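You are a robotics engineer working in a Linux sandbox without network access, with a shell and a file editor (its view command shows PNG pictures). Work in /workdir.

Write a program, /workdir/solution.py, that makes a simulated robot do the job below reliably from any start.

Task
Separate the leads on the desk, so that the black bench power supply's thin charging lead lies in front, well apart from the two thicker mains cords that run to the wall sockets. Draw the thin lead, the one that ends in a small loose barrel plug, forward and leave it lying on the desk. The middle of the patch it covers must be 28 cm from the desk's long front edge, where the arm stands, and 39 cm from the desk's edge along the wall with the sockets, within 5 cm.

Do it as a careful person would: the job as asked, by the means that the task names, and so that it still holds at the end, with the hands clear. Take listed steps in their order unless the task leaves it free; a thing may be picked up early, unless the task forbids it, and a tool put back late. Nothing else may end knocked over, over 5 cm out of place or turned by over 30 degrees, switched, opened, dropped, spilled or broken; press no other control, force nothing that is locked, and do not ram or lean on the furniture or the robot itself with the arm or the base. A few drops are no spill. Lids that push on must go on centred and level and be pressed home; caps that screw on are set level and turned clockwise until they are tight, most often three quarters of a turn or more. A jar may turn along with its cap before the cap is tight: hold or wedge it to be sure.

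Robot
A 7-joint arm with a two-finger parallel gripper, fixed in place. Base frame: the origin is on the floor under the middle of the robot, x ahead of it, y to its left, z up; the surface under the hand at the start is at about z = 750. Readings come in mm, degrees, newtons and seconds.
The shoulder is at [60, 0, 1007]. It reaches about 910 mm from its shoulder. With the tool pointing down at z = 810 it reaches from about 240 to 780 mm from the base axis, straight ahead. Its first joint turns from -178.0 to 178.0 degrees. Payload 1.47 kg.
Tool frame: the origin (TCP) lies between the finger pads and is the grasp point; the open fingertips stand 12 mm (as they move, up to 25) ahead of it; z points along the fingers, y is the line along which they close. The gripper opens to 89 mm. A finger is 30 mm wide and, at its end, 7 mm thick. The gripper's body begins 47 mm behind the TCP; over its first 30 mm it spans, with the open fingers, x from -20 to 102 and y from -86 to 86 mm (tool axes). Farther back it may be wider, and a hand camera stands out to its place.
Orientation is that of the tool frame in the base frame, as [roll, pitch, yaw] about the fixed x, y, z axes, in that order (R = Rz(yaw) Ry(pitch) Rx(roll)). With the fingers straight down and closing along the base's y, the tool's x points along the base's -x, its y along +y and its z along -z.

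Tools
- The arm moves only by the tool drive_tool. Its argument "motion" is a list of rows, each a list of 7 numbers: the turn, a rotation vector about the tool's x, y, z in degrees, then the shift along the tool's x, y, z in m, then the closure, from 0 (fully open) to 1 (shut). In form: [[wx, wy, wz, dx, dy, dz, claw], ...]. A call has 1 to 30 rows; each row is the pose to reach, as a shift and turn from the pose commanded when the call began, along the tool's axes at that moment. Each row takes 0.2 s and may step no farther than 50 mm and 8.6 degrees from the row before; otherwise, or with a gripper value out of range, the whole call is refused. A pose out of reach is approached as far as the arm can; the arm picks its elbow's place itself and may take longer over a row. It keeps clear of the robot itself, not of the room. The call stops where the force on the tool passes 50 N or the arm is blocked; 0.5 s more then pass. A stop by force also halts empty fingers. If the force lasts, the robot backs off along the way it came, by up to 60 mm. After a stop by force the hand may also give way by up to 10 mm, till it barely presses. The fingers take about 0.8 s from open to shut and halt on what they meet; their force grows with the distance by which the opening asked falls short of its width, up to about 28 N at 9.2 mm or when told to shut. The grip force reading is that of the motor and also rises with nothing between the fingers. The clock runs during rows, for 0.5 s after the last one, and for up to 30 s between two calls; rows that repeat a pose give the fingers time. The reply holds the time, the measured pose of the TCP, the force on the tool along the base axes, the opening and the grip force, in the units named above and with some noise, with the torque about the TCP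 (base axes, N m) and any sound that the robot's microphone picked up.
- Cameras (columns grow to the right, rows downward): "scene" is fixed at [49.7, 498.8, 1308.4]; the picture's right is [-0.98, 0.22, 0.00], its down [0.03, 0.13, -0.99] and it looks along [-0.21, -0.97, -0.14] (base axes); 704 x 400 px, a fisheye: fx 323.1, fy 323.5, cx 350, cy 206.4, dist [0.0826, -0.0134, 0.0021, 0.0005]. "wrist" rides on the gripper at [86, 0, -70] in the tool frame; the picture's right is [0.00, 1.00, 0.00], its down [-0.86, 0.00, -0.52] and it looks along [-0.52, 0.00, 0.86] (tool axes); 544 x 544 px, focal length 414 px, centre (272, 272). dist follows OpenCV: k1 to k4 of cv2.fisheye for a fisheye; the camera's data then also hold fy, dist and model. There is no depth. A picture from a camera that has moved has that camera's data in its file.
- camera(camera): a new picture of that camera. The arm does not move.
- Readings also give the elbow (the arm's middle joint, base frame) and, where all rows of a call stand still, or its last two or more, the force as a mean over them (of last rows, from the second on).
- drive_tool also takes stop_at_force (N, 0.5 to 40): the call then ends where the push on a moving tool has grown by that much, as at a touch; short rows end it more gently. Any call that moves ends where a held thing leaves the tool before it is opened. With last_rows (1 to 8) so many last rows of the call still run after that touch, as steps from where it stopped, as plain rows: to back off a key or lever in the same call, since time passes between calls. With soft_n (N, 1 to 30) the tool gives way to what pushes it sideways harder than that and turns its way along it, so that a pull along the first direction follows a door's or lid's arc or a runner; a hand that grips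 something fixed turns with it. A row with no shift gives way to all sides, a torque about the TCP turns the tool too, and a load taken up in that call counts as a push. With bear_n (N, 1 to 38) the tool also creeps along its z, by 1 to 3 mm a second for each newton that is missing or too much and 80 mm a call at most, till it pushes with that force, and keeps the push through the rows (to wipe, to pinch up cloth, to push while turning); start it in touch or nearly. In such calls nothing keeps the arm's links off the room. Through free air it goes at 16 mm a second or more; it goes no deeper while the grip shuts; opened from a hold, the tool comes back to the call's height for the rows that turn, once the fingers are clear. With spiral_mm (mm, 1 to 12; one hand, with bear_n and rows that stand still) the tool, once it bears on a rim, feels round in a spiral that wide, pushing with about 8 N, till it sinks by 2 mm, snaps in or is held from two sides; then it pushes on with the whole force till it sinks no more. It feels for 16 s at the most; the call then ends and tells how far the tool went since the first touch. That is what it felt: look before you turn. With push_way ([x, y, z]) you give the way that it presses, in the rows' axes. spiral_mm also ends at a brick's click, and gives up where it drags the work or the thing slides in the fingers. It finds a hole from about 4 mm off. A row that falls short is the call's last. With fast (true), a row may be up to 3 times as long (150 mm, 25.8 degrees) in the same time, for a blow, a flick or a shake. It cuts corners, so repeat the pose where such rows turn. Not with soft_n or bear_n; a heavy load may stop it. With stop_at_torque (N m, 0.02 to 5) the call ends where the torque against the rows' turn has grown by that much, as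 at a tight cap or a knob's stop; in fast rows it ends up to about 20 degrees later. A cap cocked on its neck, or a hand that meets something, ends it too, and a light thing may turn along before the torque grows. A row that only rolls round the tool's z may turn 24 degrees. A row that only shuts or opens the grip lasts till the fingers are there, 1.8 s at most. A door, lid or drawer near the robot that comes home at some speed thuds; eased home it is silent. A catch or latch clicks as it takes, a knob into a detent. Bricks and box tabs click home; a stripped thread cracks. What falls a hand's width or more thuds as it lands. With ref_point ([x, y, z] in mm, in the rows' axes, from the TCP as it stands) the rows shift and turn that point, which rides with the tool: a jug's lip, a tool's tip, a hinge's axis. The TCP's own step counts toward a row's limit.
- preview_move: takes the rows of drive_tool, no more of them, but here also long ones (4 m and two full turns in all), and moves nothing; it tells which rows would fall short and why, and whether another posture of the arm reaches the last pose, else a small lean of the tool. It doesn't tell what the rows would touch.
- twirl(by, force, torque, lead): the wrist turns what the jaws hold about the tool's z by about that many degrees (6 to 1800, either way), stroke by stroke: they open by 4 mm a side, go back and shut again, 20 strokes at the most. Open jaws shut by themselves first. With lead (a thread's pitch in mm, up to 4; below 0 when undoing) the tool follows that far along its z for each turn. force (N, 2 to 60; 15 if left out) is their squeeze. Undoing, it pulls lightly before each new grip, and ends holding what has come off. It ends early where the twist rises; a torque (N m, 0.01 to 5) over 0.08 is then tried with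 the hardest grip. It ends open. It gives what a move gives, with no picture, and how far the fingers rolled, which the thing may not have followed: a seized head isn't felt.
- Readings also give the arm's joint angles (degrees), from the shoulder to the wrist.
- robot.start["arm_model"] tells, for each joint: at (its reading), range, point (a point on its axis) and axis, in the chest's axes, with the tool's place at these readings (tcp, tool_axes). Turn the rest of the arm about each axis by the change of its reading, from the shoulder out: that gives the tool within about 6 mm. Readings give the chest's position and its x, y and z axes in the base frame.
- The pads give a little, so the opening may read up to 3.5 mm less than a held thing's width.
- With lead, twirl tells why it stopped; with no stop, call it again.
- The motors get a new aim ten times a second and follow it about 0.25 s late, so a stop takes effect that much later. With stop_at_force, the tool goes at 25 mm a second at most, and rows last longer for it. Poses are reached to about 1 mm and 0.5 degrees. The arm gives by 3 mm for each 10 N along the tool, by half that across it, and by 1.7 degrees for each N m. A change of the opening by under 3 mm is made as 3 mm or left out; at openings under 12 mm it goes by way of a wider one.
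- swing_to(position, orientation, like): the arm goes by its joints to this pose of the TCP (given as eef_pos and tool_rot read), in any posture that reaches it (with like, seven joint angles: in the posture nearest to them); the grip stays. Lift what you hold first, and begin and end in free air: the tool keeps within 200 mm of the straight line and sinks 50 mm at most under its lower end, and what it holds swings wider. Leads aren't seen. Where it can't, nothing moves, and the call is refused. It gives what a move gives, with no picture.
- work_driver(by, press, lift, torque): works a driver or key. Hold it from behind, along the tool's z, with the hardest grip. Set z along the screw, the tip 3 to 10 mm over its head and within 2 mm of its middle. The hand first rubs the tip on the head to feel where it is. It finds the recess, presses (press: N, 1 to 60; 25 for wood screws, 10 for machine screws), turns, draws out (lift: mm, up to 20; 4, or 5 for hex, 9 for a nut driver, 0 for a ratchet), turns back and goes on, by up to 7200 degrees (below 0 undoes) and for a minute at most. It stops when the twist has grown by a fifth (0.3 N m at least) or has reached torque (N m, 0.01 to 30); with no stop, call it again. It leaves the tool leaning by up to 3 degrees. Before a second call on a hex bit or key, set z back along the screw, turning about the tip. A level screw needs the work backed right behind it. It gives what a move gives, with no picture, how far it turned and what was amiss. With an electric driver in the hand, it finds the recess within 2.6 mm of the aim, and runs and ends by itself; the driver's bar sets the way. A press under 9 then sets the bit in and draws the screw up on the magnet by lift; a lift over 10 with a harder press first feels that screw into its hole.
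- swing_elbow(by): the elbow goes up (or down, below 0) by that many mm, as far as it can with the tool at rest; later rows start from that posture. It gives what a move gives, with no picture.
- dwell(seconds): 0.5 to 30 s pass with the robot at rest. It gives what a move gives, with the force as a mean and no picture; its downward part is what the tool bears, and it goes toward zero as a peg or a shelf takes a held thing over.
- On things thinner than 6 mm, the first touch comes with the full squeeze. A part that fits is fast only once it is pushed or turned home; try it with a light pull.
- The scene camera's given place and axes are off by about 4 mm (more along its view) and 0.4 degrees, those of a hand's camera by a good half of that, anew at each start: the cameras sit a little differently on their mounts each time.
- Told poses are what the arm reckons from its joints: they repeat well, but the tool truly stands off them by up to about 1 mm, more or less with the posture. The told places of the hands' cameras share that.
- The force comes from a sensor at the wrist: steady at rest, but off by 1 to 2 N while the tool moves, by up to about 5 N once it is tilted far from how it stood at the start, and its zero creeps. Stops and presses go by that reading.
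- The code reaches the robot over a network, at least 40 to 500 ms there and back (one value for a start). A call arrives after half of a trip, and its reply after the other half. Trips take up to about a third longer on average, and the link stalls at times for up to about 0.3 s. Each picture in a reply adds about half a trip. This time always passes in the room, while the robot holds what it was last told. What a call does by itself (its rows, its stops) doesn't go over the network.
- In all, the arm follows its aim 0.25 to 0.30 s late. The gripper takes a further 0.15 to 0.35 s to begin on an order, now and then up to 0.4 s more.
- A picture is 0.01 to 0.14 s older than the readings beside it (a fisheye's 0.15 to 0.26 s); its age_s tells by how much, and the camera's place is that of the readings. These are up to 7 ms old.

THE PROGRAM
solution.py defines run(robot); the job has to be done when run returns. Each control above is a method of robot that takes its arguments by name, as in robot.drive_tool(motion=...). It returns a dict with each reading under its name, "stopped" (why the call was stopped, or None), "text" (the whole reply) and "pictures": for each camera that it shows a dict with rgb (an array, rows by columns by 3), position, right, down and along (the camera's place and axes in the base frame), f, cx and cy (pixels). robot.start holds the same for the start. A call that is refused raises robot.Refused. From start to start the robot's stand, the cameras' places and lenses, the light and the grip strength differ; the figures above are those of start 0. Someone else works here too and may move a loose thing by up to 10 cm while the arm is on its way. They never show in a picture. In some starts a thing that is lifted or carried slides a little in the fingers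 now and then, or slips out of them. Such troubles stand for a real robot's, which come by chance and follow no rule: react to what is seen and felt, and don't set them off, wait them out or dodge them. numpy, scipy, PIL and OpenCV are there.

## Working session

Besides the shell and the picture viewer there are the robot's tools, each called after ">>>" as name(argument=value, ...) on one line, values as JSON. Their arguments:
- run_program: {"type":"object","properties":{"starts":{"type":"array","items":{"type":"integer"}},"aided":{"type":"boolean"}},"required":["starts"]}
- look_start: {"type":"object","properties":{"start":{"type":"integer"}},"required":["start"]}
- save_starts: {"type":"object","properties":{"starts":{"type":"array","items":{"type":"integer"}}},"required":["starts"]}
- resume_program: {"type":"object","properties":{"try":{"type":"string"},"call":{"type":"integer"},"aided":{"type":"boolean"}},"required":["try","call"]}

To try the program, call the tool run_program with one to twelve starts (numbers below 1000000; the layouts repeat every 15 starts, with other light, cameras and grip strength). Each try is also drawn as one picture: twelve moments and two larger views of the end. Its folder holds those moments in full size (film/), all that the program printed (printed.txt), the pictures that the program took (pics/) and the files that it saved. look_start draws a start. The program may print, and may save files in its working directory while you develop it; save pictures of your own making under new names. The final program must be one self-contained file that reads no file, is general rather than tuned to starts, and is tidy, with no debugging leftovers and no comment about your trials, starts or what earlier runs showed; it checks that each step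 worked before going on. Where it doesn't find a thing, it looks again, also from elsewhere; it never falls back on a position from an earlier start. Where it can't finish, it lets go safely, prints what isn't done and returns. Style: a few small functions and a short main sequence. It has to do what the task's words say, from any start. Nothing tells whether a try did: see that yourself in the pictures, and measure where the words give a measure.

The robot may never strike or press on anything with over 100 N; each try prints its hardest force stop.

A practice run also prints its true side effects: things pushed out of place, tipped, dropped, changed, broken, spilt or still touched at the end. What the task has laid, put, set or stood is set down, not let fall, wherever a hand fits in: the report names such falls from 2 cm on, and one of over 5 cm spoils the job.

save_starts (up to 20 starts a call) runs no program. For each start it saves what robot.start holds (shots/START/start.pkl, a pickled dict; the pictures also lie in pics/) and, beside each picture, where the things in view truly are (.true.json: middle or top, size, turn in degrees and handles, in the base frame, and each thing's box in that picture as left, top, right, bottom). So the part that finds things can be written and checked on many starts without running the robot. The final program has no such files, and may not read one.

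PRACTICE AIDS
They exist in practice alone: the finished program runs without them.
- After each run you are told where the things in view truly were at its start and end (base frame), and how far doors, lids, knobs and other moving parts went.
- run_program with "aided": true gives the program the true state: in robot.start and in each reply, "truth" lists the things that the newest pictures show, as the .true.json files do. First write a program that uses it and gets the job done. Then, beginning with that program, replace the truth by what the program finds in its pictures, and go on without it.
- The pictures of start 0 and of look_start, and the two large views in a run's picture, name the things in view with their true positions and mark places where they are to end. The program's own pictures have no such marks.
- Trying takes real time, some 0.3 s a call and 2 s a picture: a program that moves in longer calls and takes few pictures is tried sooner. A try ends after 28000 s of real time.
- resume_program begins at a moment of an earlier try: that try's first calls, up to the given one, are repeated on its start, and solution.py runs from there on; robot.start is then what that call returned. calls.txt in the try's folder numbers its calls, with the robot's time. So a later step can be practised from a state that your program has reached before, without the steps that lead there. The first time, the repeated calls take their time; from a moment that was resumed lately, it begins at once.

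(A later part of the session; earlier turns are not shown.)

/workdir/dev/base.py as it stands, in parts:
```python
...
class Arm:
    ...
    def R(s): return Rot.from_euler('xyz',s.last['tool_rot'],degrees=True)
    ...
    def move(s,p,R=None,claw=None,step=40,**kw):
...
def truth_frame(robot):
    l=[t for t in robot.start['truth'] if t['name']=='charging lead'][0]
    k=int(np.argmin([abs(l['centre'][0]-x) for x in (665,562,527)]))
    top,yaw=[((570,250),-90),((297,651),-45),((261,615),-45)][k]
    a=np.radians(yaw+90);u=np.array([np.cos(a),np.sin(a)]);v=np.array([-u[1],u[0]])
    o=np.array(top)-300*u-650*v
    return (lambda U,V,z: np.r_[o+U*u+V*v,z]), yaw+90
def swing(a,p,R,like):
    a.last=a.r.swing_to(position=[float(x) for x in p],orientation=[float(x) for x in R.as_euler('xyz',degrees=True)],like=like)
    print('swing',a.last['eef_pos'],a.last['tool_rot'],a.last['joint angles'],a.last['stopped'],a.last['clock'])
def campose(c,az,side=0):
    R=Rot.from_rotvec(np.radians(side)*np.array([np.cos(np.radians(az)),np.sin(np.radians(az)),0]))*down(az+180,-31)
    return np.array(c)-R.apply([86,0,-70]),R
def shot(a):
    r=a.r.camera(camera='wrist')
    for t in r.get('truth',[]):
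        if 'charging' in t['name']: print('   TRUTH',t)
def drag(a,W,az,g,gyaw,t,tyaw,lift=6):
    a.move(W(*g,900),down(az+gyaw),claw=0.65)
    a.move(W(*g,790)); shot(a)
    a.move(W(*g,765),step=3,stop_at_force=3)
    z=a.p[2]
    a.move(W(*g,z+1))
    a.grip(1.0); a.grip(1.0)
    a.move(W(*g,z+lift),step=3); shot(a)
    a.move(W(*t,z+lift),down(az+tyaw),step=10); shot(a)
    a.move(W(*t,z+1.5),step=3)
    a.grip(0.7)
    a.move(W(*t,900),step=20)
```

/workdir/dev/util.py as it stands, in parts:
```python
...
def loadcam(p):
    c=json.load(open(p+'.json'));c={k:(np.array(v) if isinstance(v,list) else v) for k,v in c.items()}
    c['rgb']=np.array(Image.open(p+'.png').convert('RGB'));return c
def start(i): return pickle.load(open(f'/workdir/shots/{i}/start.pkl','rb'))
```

View /workdir/pics/sheet.png

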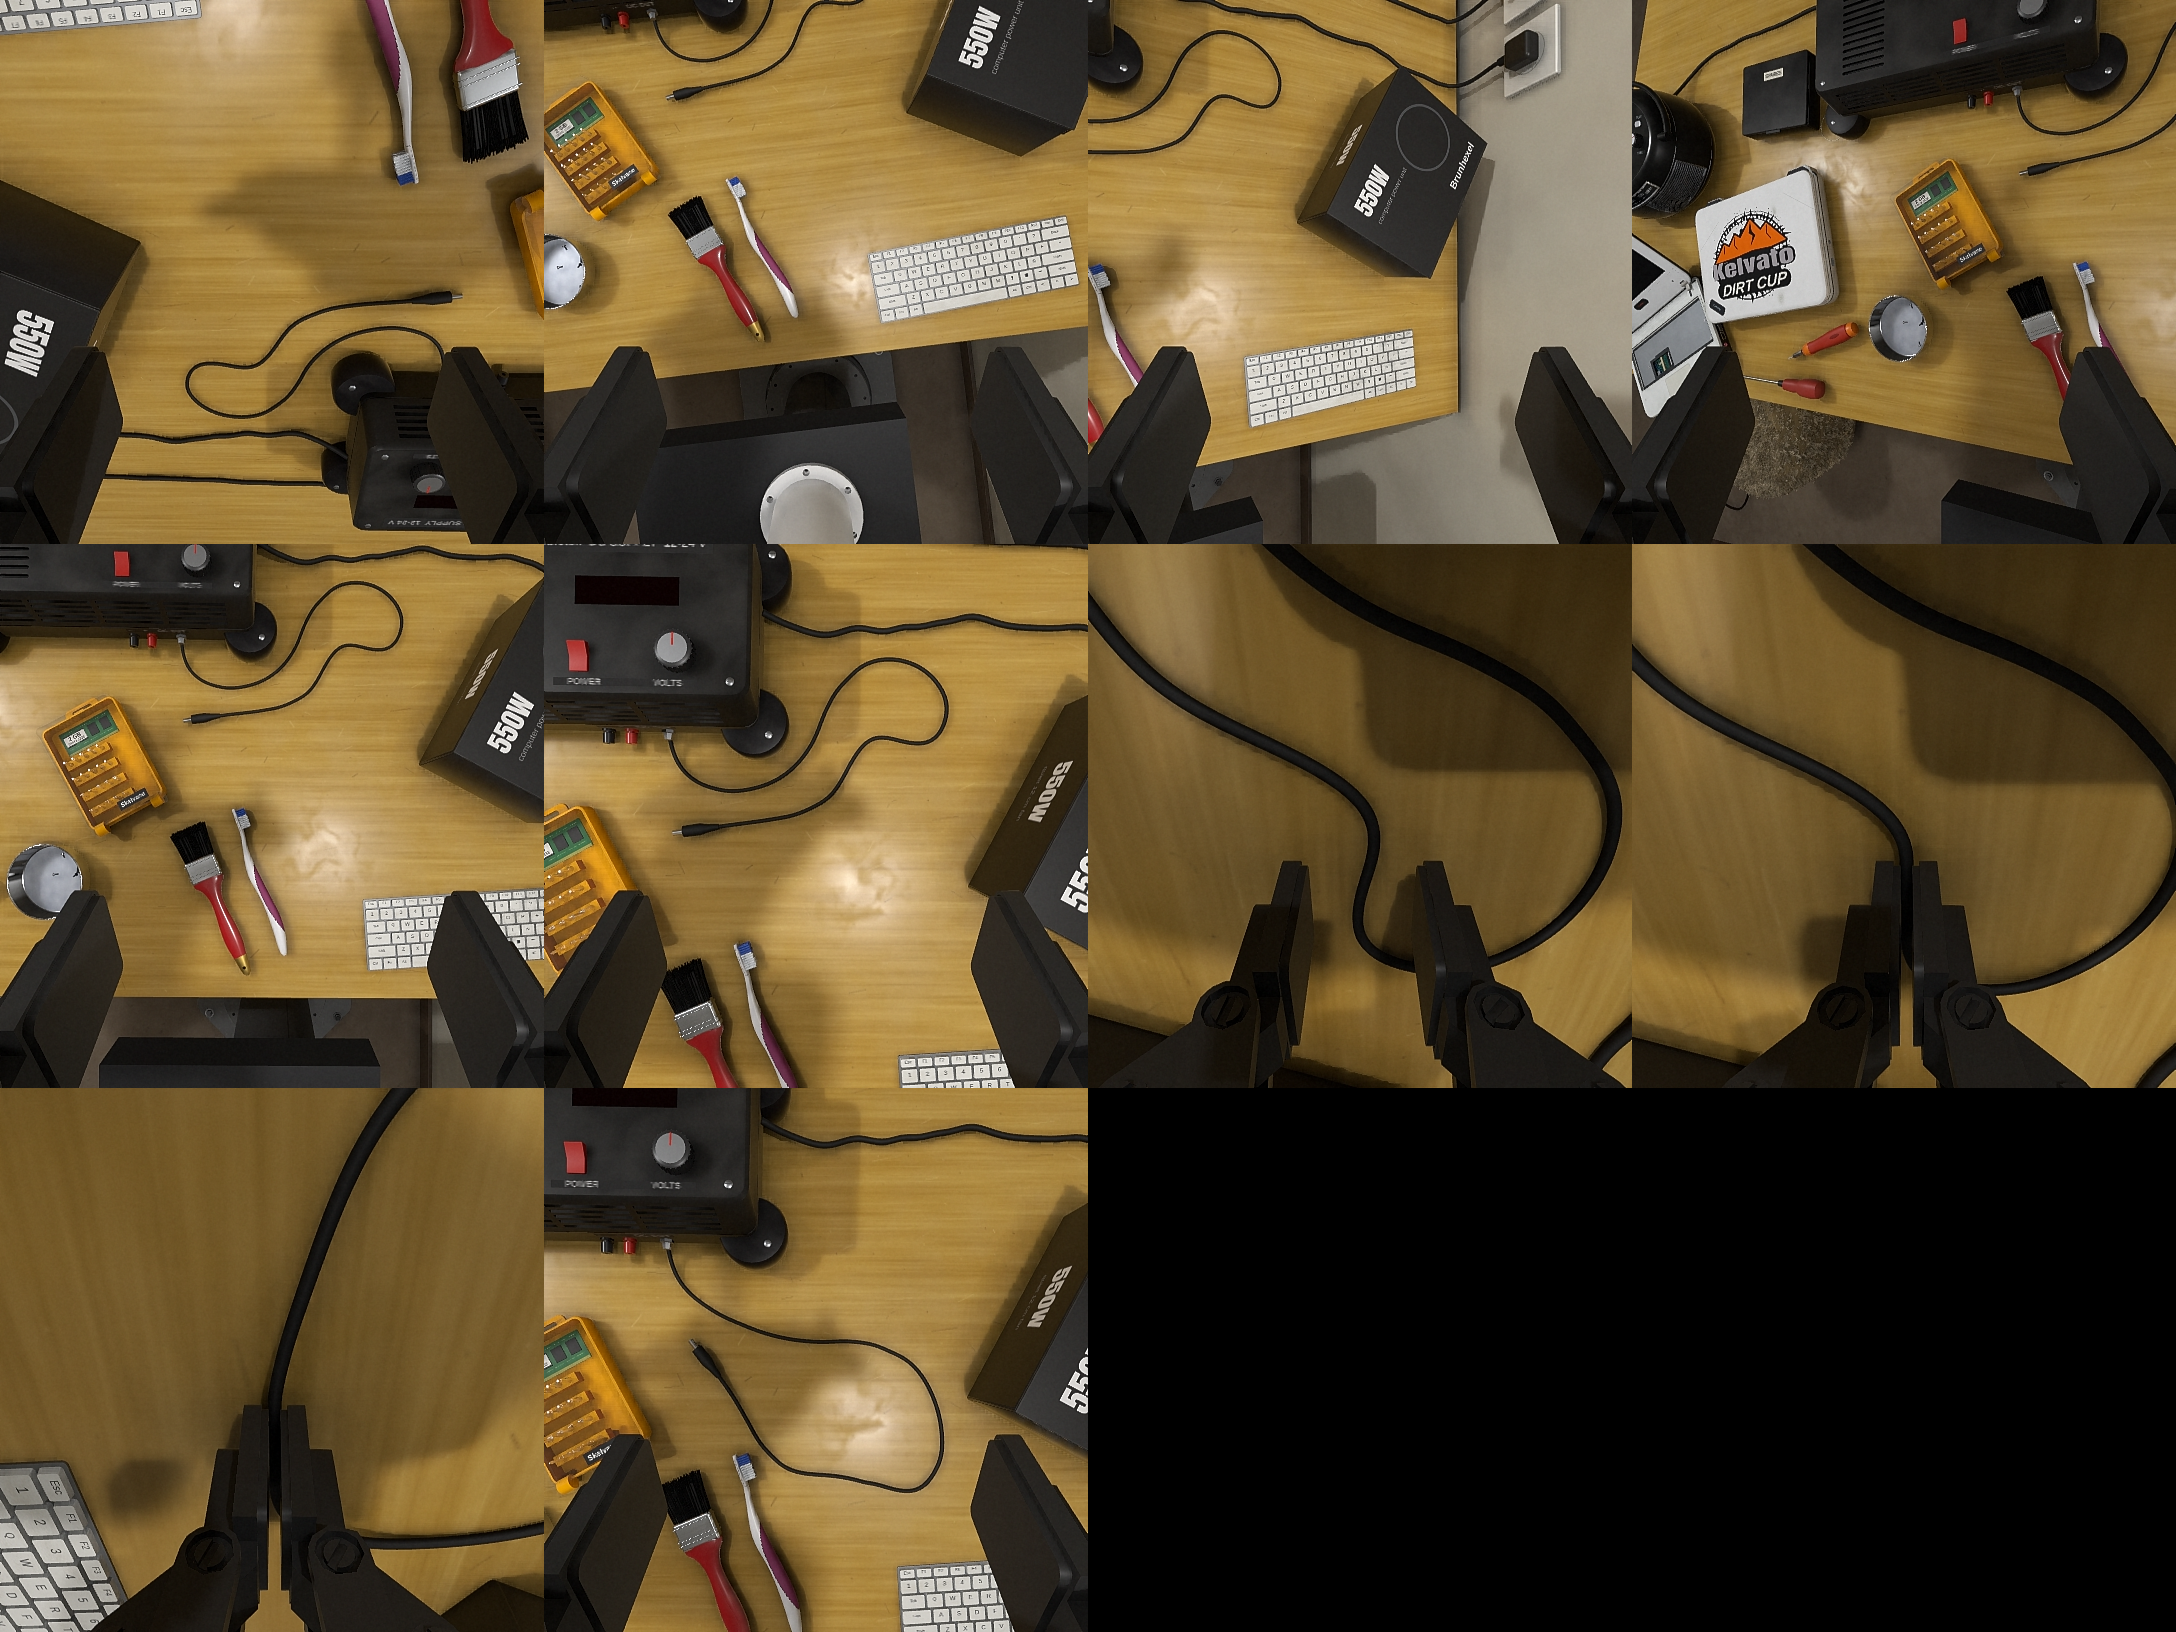

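>>> save_starts(starts=[15,16,17,18,19,20,21,22,23,24,25,26,27,28,29,30,31,32,33,34])

```text
shots/15: start.pkl, pics/000_scene.true.json, pics/000_wrist.true.json
shots/16: start.pkl, pics/000_scene.true.json, pics/000_wrist.true.json
shots/17: start.pkl, pics/000_scene.true.json, pics/000_wrist.true.json
shots/18: start.pkl, pics/000_scene.true.json, pics/000_wrist.true.json
shots/19: start.pkl, pics/000_scene.true.json, pics/000_wrist.true.json
shots/20: start.pkl, pics/000_scene.true.json, pics/000_wrist.true.json
shots/21: start.pkl, pics/000_scene.true.json, pics/000_wrist.true.json
shots/22: start.pkl, pics/000_scene.true.json, pics/000_wrist.true.json
shots/23: start.pkl, pics/000_scene.true.json, pics/000_wrist.true.json
shots/24: start.pkl, pics/000_scene.true.json, pics/000_wrist.true.json
shots/25: start.pkl, pics/000_scene.true.json, pics/000_wrist.true.json
shots/26: start.pkl, pics/000_scene.true.json, pics/000_wrist.true.json
shots/27: start.pkl, pics/000_scene.true.json, pics/000_wrist.true.json
shots/28: start.pkl, pics/000_scene.true.json, pics/000_wrist.true.json
shots/29: start.pkl, pics/000_scene.true.json, pics/000_wrist.true.json
shots/30: start.pkl, pics/000_scene.true.json, pics/000_wrist.true.json
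shots/31: start.pkl, pics/000_scene.true.json, pics/000_wrist.true.json
shots/32: start.pkl, pics/000_scene.true.json, pics/000_wrist.true.json
shots/33: start.pkl, pics/000_scene.true.json, pics/000_wrist.true.json
shots/34: start.pkl, pics/000_scene.true.json, pics/000_wrist.true.json
```

```bash
cd /workdir/dev; python3 -c "
from util import *
from scipy.spatial.transform import Rotation as Rot
for i in range(35):
    s=start(i);c=s['pictures']['wrist'];R=Rot.from_euler('xyz',s['tool_rot'],degrees=True)
    l=[t for cc in ('scene','wrist') for t in json.load(open(f'../shots/{i}/pics/000_{cc}.true.json'))['things'] if t['name']=='charging lead'][0]
    print(i,s['eef_pos'],R.inv().apply(c['position']-s['eef_pos']).round(1),R.inv().apply(c['along']).round(3),c['f'],c['cx'],c['rgb'].shape,[k for k in c if k in('dist','model','fy')],l['centre'])
W=Image.new('RGB',(400*5,400*4))
for i in range(20): W.paste(Image.open(f'../shots/{i+15}/pics/000_wrist.png').resize((400,400)),(400*(i%5),400*(i//5)))
W.save('../pics/allw.png')
"
```

```text
0 [476.2, 242.1, 965.6] [ 84.7   0.5 -70.3] [-0.518  0.     0.856] 413.8 272.0 (544, 544, 3) [] [665.0, -31.0, 753.0]
1 [265.0, 362.9, 1043.2] [ 86.8  -0.3 -70.6] [-0.517 -0.001  0.856] 413.8 272.0 (544, 544, 3) [] [562.0, 519.0, 753.0]
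2 [325.9, 362.7, 1015.8] [ 84.9   0.5 -70.7] [-0.516 -0.001  0.856] 413.8 272.0 (544, 544, 3) [] [527.0, 484.0, 753.0]
3 [358.3, -296.5, 973.8] [ 86.4  -0.3 -70.6] [-0.518 -0.     0.856] 413.8 272.0 (544, 544, 3) [] [665.0, -31.0, 753.0]
4 [452.1, 97.9, 1020.5] [ 85.4  -1.  -70.4] [-0.517  0.002  0.856] 413.8 272.0 (544, 544, 3) [] [562.0, 519.0, 753.0]
5 [317.4, 300.8, 976.9] [ 85.5  -1.  -70.8] [-0.518 -0.     0.855] 413.8 272.0 (544, 544, 3) [] [527.0, 484.0, 753.0]
6 [393.9, -303.9, 1004.8] [ 86.8  -0.  -70.5] [-0.517 -0.     0.856] 413.8 272.0 (544, 544, 3) [] [665.0, -31.0, 753.0]
7 [376.1, 107.0, 964.6] [ 86.7  -0.3 -70.6] [-0.517  0.001  0.856] 413.8 272.0 (544, 544, 3) [] [562.0, 519.0, 753.0]
8 [469.9, 253.7, 970.2] [ 85.   -0.8 -70.4] [-0.516 -0.001  0.856] 413.8 272.0 (544, 544, 3) [] [527.0, 484.0, 753.0]
9 [459.5, -59.0, 994.8] [ 84.9   0.6 -70.3] [-0.518  0.001  0.855] 413.8 272.0 (544, 544, 3) [] [665.0, -31.0, 753.0]
10 [508.6, 26.5, 1021.7] [ 85.   -0.9 -70.4] [-0.515  0.001  0.857] 413.8 272.0 (544, 544, 3) [] [562.0, 519.0, 753.0]
11 [142.4, 332.4, 1045.8] [ 85.5  -1.  -70.5] [-0.516  0.001  0.857] 413.8 272.0 (544, 544, 3) [] [527.0, 484.0, 753.0]
12 [448.9, 77.8, 1006.6] [ 86.   -0.7 -70.5] [-0.517  0.001  0.856] 413.8 272.0 (544, 544, 3) [] [562.0, 519.0, 753.0]
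13 [237.2, 353.7, 1016.3] [ 85.4   0.7 -70.5] [-0.517  0.     0.856] 413.8 272.0 (544, 544, 3) [] [527.0, 484.0, 753.0]
14 [240.0, 293.5, 1016.5] [ 86.4   0.  -70.6] [-0.516 -0.     0.857] 413.8 272.0 (544, 544, 3) [] [527.0, 484.0, 753.0]
15 [462.4, 20.0, 959.6] [ 85.5  -1.1 -70.6] [-0.516 -0.001  0.856] 413.8 272.0 (544, 544, 3) [] [665.0, -31.0, 753.0]
16 [458.9, 24.7, 1029.6] [ 85.9  -0.9 -70.7] [-0.518 -0.001  0.856] 413.8 272.0 (544, 544, 3) [] [562.0, 519.0, 753.0]
17 [143.1, 389.5, 1037.7] [ 86.   -0.9 -70.5] [-0.517  0.     0.856] 413.8 272.0 (544, 544, 3) [] [527.0, 484.0, 753.0]
18 [349.8, -358.6, 993.9] [ 86.2   0.6 -70.6] [-0.518 -0.     0.855] 413.8 272.0 (544, 544, 3) [] [665.0, -31.0, 753.0]
19 [39.6, 358.6, 1011.7] [ 85.7   1.1 -70.5] [-0.516  0.001  0.857] 413.8 272.0 (544, 544, 3) [] [562.0, 519.0, 753.0]
20 [308.4, 257.7, 965.8] [ 86.3   0.3 -70.8] [-0.515 -0.001  0.857] 413.8 272.0 (544, 544, 3) [] [527.0, 484.0, 753.0]
21 [481.0, -230.8, 967.3] [ 85.3  -0.5 -70.4] [-0.518 -0.001  0.855] 413.8 272.0 (544, 544, 3) [] [665.0, -31.0, 753.0]
22 [134.5, 466.8, 981.0] [ 85.5  -0.9 -70.2] [-0.517 -0.001  0.856] 413.8 272.0 (544, 544, 3) [] [563.0, 519.0, 753.0]
23 [185.4, 353.0, 1042.0] [ 86.5  -0.8 -70.7] [-0.517 -0.     0.856] 413.8 272.0 (544, 544, 3) [] [527.0, 484.0, 753.0]
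24 [400.8, 43.6, 1031.1] [ 86.3   0.9 -70.4] [-0.518 -0.     0.855] 413.8 272.0 (544, 544, 3) [] [665.0, -31.0, 753.0]
25 [172.0, 496.4, 1043.5] [ 86.9  -0.1 -70.6] [-0.517 -0.001  0.856] 413.8 272.0 (544, 544, 3) [] [562.0, 519.0, 753.0]
26 [320.1, 339.5, 965.0] [ 86.   -0.9 -70.5] [-0.517  0.001  0.856] 413.8 272.0 (544, 544, 3) [] [527.0, 484.0, 753.0]
27 [426.5, 89.7, 1057.1] [ 86.   -1.  -70.5] [-0.518  0.001  0.856] 413.8 272.0 (544, 544, 3) [] [562.0, 519.0, 753.0]
28 [442.0, 143.6, 1043.9] [ 85.4  -0.8 -70.5] [-0.518 -0.001  0.856] 413.8 272.0 (544, 544, 3) [] [527.0, 484.0, 753.0]
29 [292.2, 226.5, 997.9] [ 85.5   1.  -70.5] [-0.516 -0.002  0.856] 413.8 272.0 (544, 544, 3) [] [527.0, 484.0, 753.0]
30 [306.6, -262.6, 957.1] [ 85.9  -0.8 -70.6] [-0.517  0.     0.856] 413.8 272.0 (544, 544, 3) [] [665.0, -31.0, 753.0]
31 [461.0, 34.3, 965.0] [ 85.3  -0.3 -70.3] [-0.517 -0.002  0.856] 413.8 272.0 (544, 544, 3) [] [562.0, 519.0, 753.0]
32 [492.7, 207.1, 978.5] [ 85.4   0.7 -70.4] [-0.518  0.     0.855] 413.8 272.0 (544, 544, 3) [] [527.0, 484.0, 753.0]
33 [287.9, -315.9, 1000.3] [ 84.6   0.2 -70.4] [-0.517  0.     0.856] 413.8 272.0 (544, 544, 3) [] [665.0, -31.0, 753.0]
34 [366.7, 138.4, 974.7] [ 86.2   0.8 -70.5] [-0.517 -0.002  0.856] 413.8 272.0 (544, 544, 3) [] [562.0, 519.0, 753.0]
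```

View /workdir/pics/allw.png

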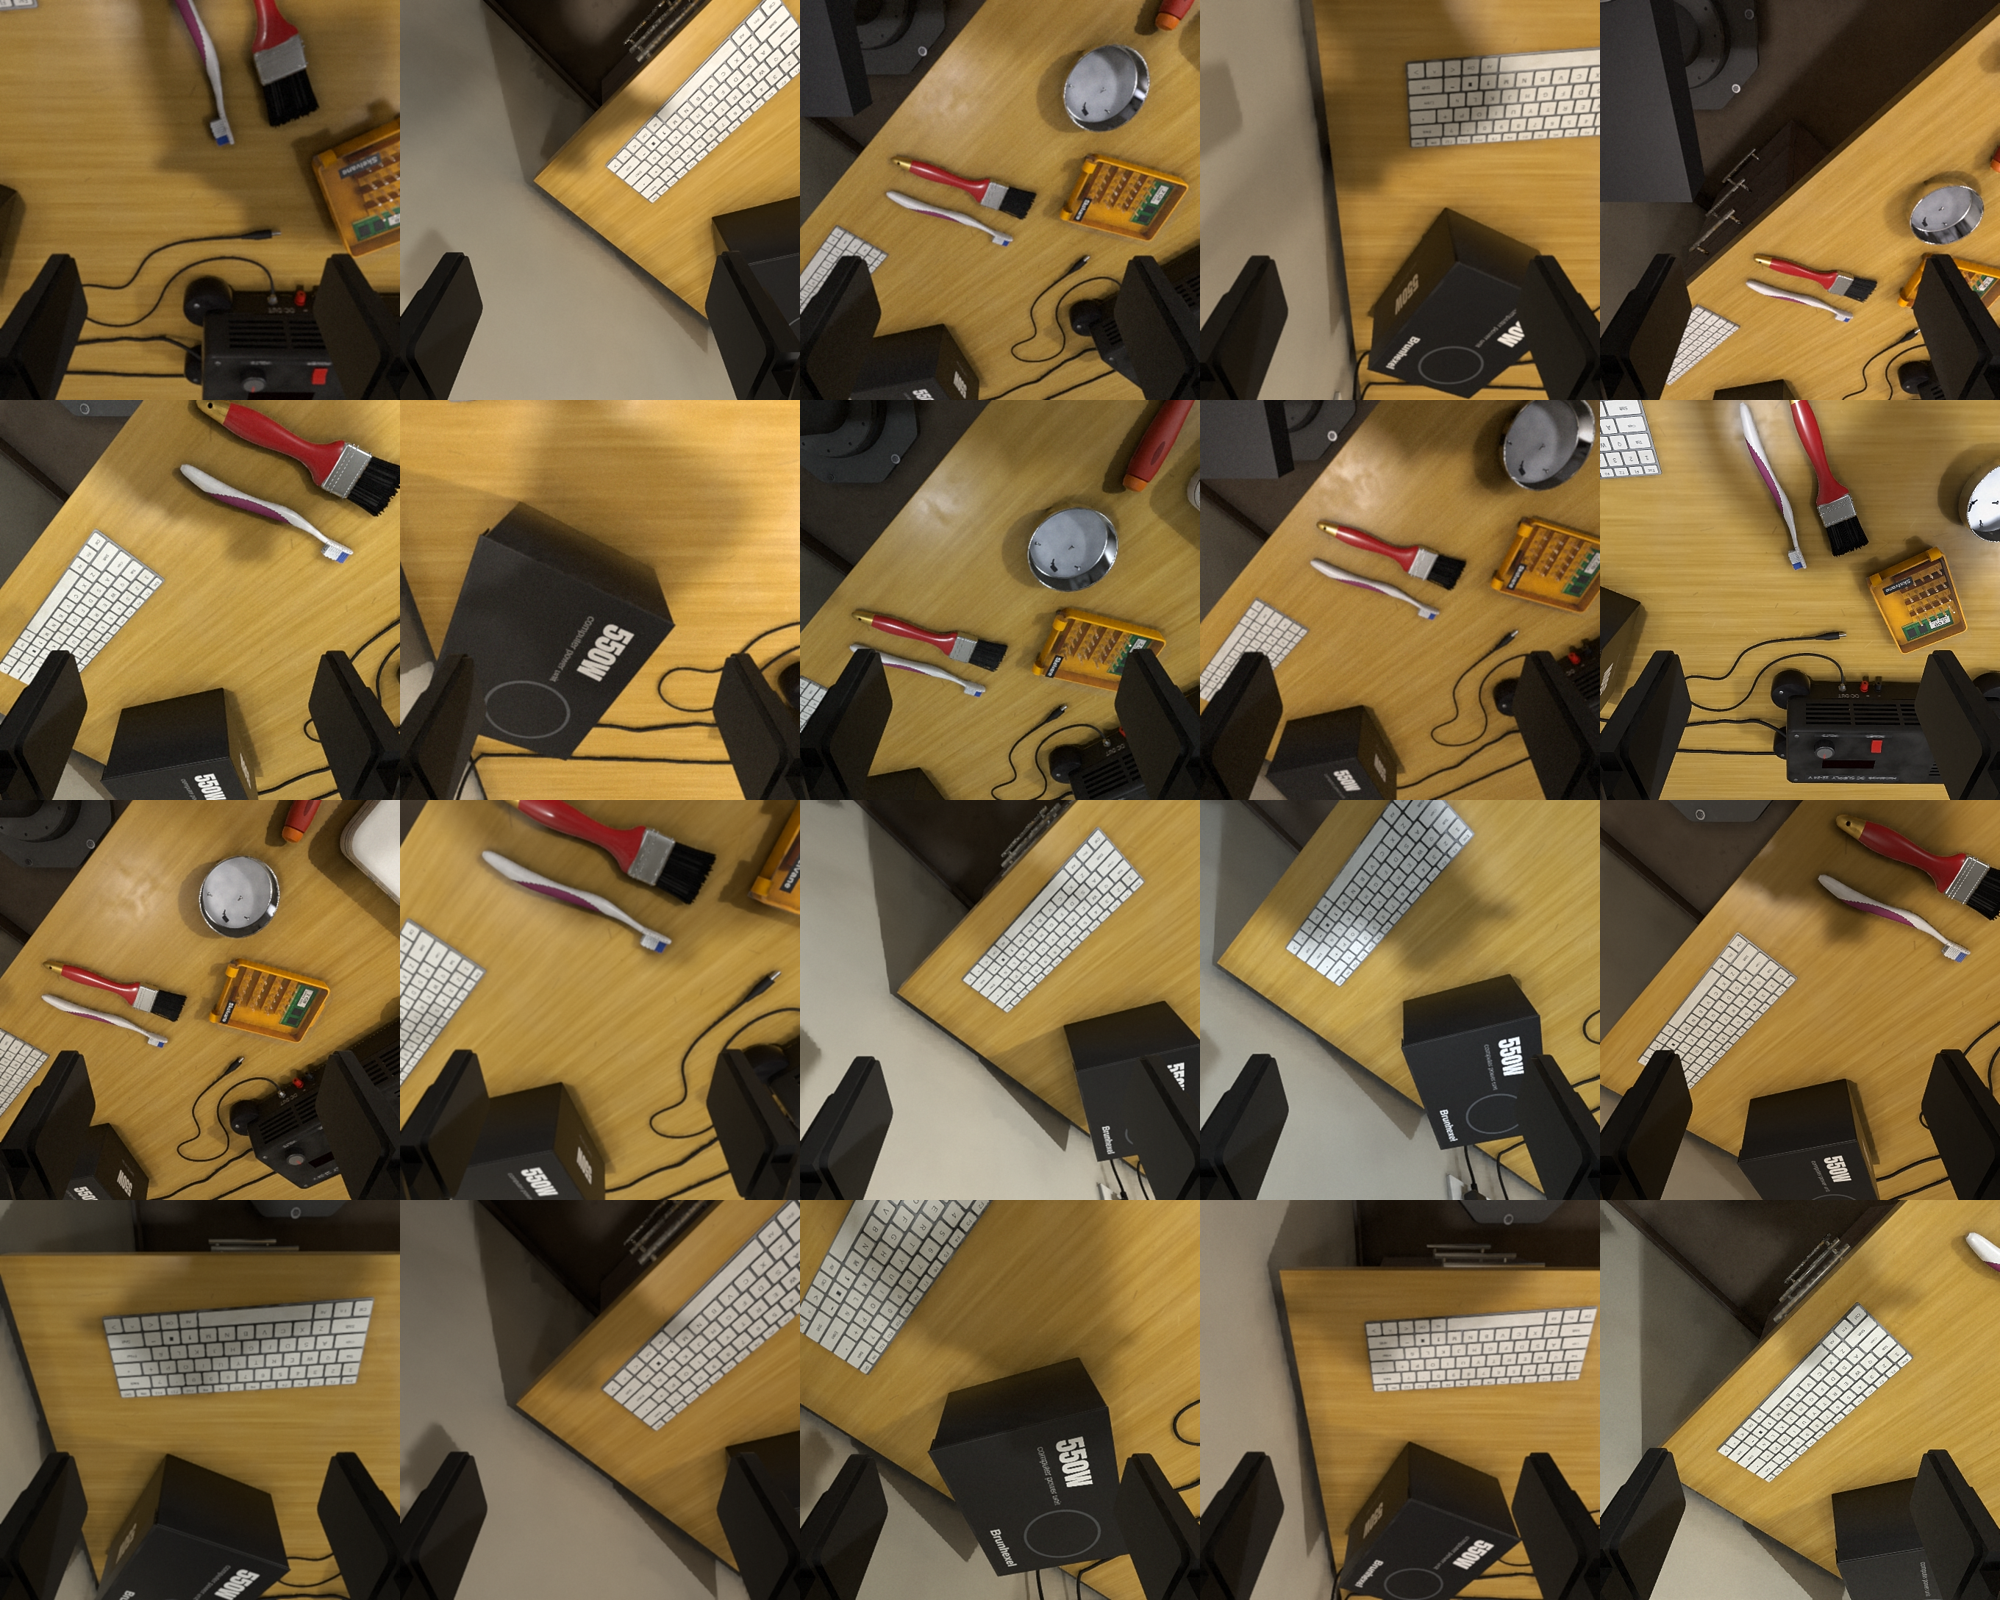

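```bash
cd /workdir/dev; cat > vis.py <<'E'
import cv2, numpy as np
from scipy import ndimage
DESK_Z=750.0
def disc(d): return cv2.getStructuringElement(cv2.MORPH_ELLIPSE,(d,d))
class Map:
    def __init__(s,centre,half,step=1.0):
        s.origin=np.asarray(centre[:2],float)-half; s.step=step
        t=np.arange(0,2*half,step)
        s.xy=s.origin+np.stack(np.meshgrid(t,t,indexing='ij'),-1)
    def flatten(s,cam,image,z=DESK_Z):
        d=np.dstack([s.xy,np.full(s.xy.shape[:2],z)])-cam['position']
        depth=np.maximum(d@cam['along'],1e-3)
        col=cam['cx']+cam['f']*(d@cam['right'])/depth-.5
        row=cam['cy']+cam['f']*(d@cam['down'])/depth-.5
        return cv2.remap(image.astype(np.float32),col.astype(np.float32),row.astype(np.float32),cv2.INTER_LINEAR)
    def at(s,layer,pts):
        ij=(np.asarray(pts)-s.origin)/s.step
        return ndimage.map_coordinates(layer.astype(np.float32,copy=False),np.moveaxis(ij,-1,0),order=1)
def chroma(rgb):
    r,g,b=np.moveaxis(np.log(cv2.GaussianBlur(rgb.astype(np.float32),(0,0),1.0)+10),-1,0)
    return r-b,(r-g)/np.maximum(r-b,.05)
E
python3 -c "
from util import *; from vis import *
rows=[]
ims=[loadcam(f'../runs/005_start9/pics/{k}_wrist')['rgb'] for k in ('006','008','033')]+[start(i)['pictures']['wrist']['rgb'] for i in (15,23,3,31,22)]
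for im in ims:
    a,h=chroma(im)
    cm=lambda x:cv2.applyColorMap(np.clip(x*255,0,255).astype(np.uint8),cv2.COLORMAP_TURBO)[...,::-1]
    rows.append(cv2.resize(np.vstack([im,cm(a/2),cm(h)]),None,fx=.47,fy=.47,interpolation=cv2.INTER_AREA))
Image.fromarray(np.hstack(rows)).save('../pics/o.png')
for i in range(35):
    im=start(i)['pictures']['wrist']['rgb'];a,h=chroma(im);m=(a>.5)&(h<.5)&(im[...,0]>70)
    print(i,np.percentile(a[m],[5,50,95,99]).round(2),np.percentile(h[m],[5,50,95]).round(2),np.median(im[m],0))
"
```

```text
0 [0.58 0.72 1.38 1.84] [0.18 0.21 0.29] [152. 128.  66.]
1 [0.62 0.82 1.1  1.79] [0.18 0.2  0.23] [159. 133.  64.]
2 [0.73 0.88 1.03 1.67] [0.26 0.27 0.31] [153. 118.  57.]
3 [0.84 0.99 1.07 1.11] [0.25 0.27 0.28] [137. 103.  44.]
4 [0.63 0.78 0.86 0.88] [0.22 0.24 0.27] [151. 122.  61.]
5 [0.69 0.87 0.96 1.  ] [0.22 0.24 0.27] [150. 120.  56.]
6 [0.72 0.84 0.92 0.95] [0.19 0.21 0.24] [184. 153.  71.]
7 [0.87 0.97 1.06 1.08] [0.25 0.26 0.29] [152. 115.  50.]
8 [0.81 0.93 1.03 1.06] [0.27 0.29 0.31] [135. 100.  46.]
9 [0.64 0.86 0.96 1.27] [0.24 0.26 0.3 ] [160. 125.  60.]
10 [0.6  0.89 0.97 1.  ] [0.24 0.26 0.31] [167. 130.  61.]
11 [0.63 0.83 1.08 1.79] [0.21 0.22 0.27] [163. 133.  64.]
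12 [0.64 0.9  0.98 1.01] [0.26 0.27 0.33] [155. 119.  55.]
13 [0.59 0.76 1.14 1.74] [0.19 0.21 0.25] [144. 121.  61.]
14 [0.75 1.01 1.11 1.84] [0.26 0.28 0.32] [143. 105.  45.]
15 [0.67 0.9  1.05 1.49] [0.25 0.28 0.34] [144. 110.  51.]
16 [0.66 0.92 1.01 1.04] [0.25 0.26 0.31] [197. 153.  70.]
17 [0.64 0.86 1.19 1.84] [0.25 0.27 0.33] [156. 122.  59.]
18 [0.8  0.98 1.06 1.09] [0.26 0.28 0.31] [164. 122.  55.]
19 [0.82 0.93 1.03 2.02] [0.27 0.28 0.31] [195. 148.  70.]
20 [0.7  0.86 0.96 0.99] [0.23 0.24 0.28] [184. 147.  70.]
21 [0.76 0.92 1.01 1.04] [0.25 0.27 0.3 ] [200. 154.  72.]
22 [0.62 0.82 1.15 2.1 ] [0.22 0.24 0.28] [147. 118.  58.]
23 [0.64 0.94 1.32 1.92] [0.26 0.28 0.35] [158. 119.  55.]
24 [0.63 0.82 0.94 1.56] [0.23 0.25 0.31] [172. 138.  69.]
25 [0.64 0.95 1.23 1.9 ] [0.25 0.27 0.33] [164. 125.  57.]
26 [0.73 0.88 1.   1.8 ] [0.24 0.25 0.29] [174. 138.  64.]
27 [0.7  0.85 0.93 0.95] [0.23 0.24 0.27] [175. 140.  67.]
28 [0.66 0.77 0.85 0.88] [0.21 0.23 0.25] [175. 145.  73.]
29 [0.73 0.98 1.06 1.1 ] [0.25 0.27 0.31] [164. 124.  54.]
30 [0.77 0.9  0.98 1.02] [0.24 0.25 0.28] [140. 109.  49.]
31 [0.77 0.95 1.02 1.05] [0.27 0.28 0.31] [146. 109.  49.]
32 [0.84 0.93 1.02 1.05] [0.24 0.25 0.27] [141. 109.  50.]
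33 [0.82 0.95 1.03 1.06] [0.26 0.28 0.3 ] [159. 120.  55.]
34 [0.78 0.89 0.97 1.  ] [0.22 0.23 0.26] [187. 150.  69.]
```

View /workdir/pics/o.png

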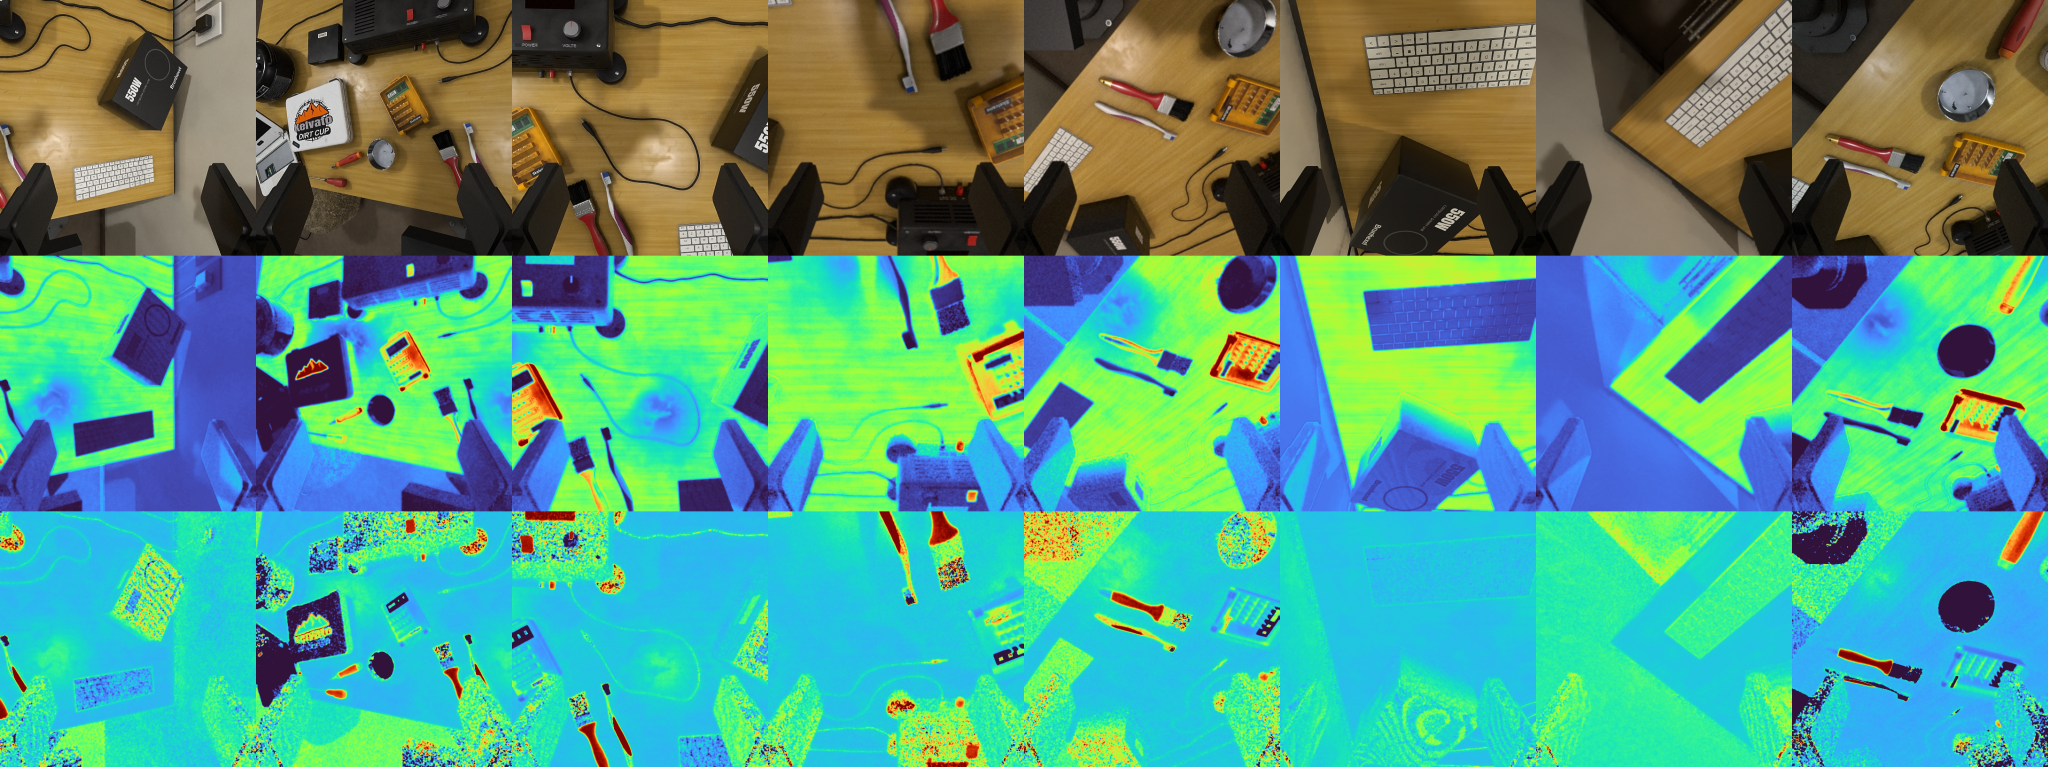

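```bash
cd /workdir; cat dev/base.py > solution.py; cat >> solution.py <<'E'
def run(robot):
    a=Arm(robot); W,az=truth_frame(robot)
    p=a.p; b=np.degrees(np.arctan2(p[1],p[0]))
    e=np.array([np.cos(np.radians(b)),np.sin(np.radians(b)),0])
    a.move(320*e+[0,0,1100])
    swing(a,*campose(360*e+[0,0,1250],b),[float(b),-30,0,110,0,70,0]); shot(a)
    for side in (28,-28):
        a.move(*campose(W(200,400,1250),az,side)); shot(a)
    a.move(*campose(W(260,300,1200),az)); shot(a)
    a.move(*campose(W(330,400,1170),az)); shot(a)
    k=int(abs(p[0])*10)%4
    far=np.linalg.norm(W(403,297,0)-[60,0,0])>715
    plans=[((372,348),-140,(150,300),-140),((400,386),-150,(200,290),-150),((333,400),-105,(170,330),-130),((365,355),-140,(170,280),-100)] if far else \
          [((403,297),-90,(165,295),-90),((403,297),-90,(180,280),-110),((408,265),-60,(170,290),-90),((400,386),-150,(200,290),-150)]
    print('PLAN',plans[k])
    drag(a,W,az,*plans[k])
    a.move(*campose(W(300,370,1170),az),claw=0); shot(a)
E
sed -i 's/    a.move(W(\*g,790)); shot(a)/    shot(a); a.move(W(*g,790))/; s/    a.move(W(\*g,z+lift),step=3); shot(a)/    a.move(W(*g,z+lift),step=3)/; s/down(az+tyaw),step=10); shot(a)/down(az+tyaw),step=10)/' solution.py
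```

```text
(no output)
```

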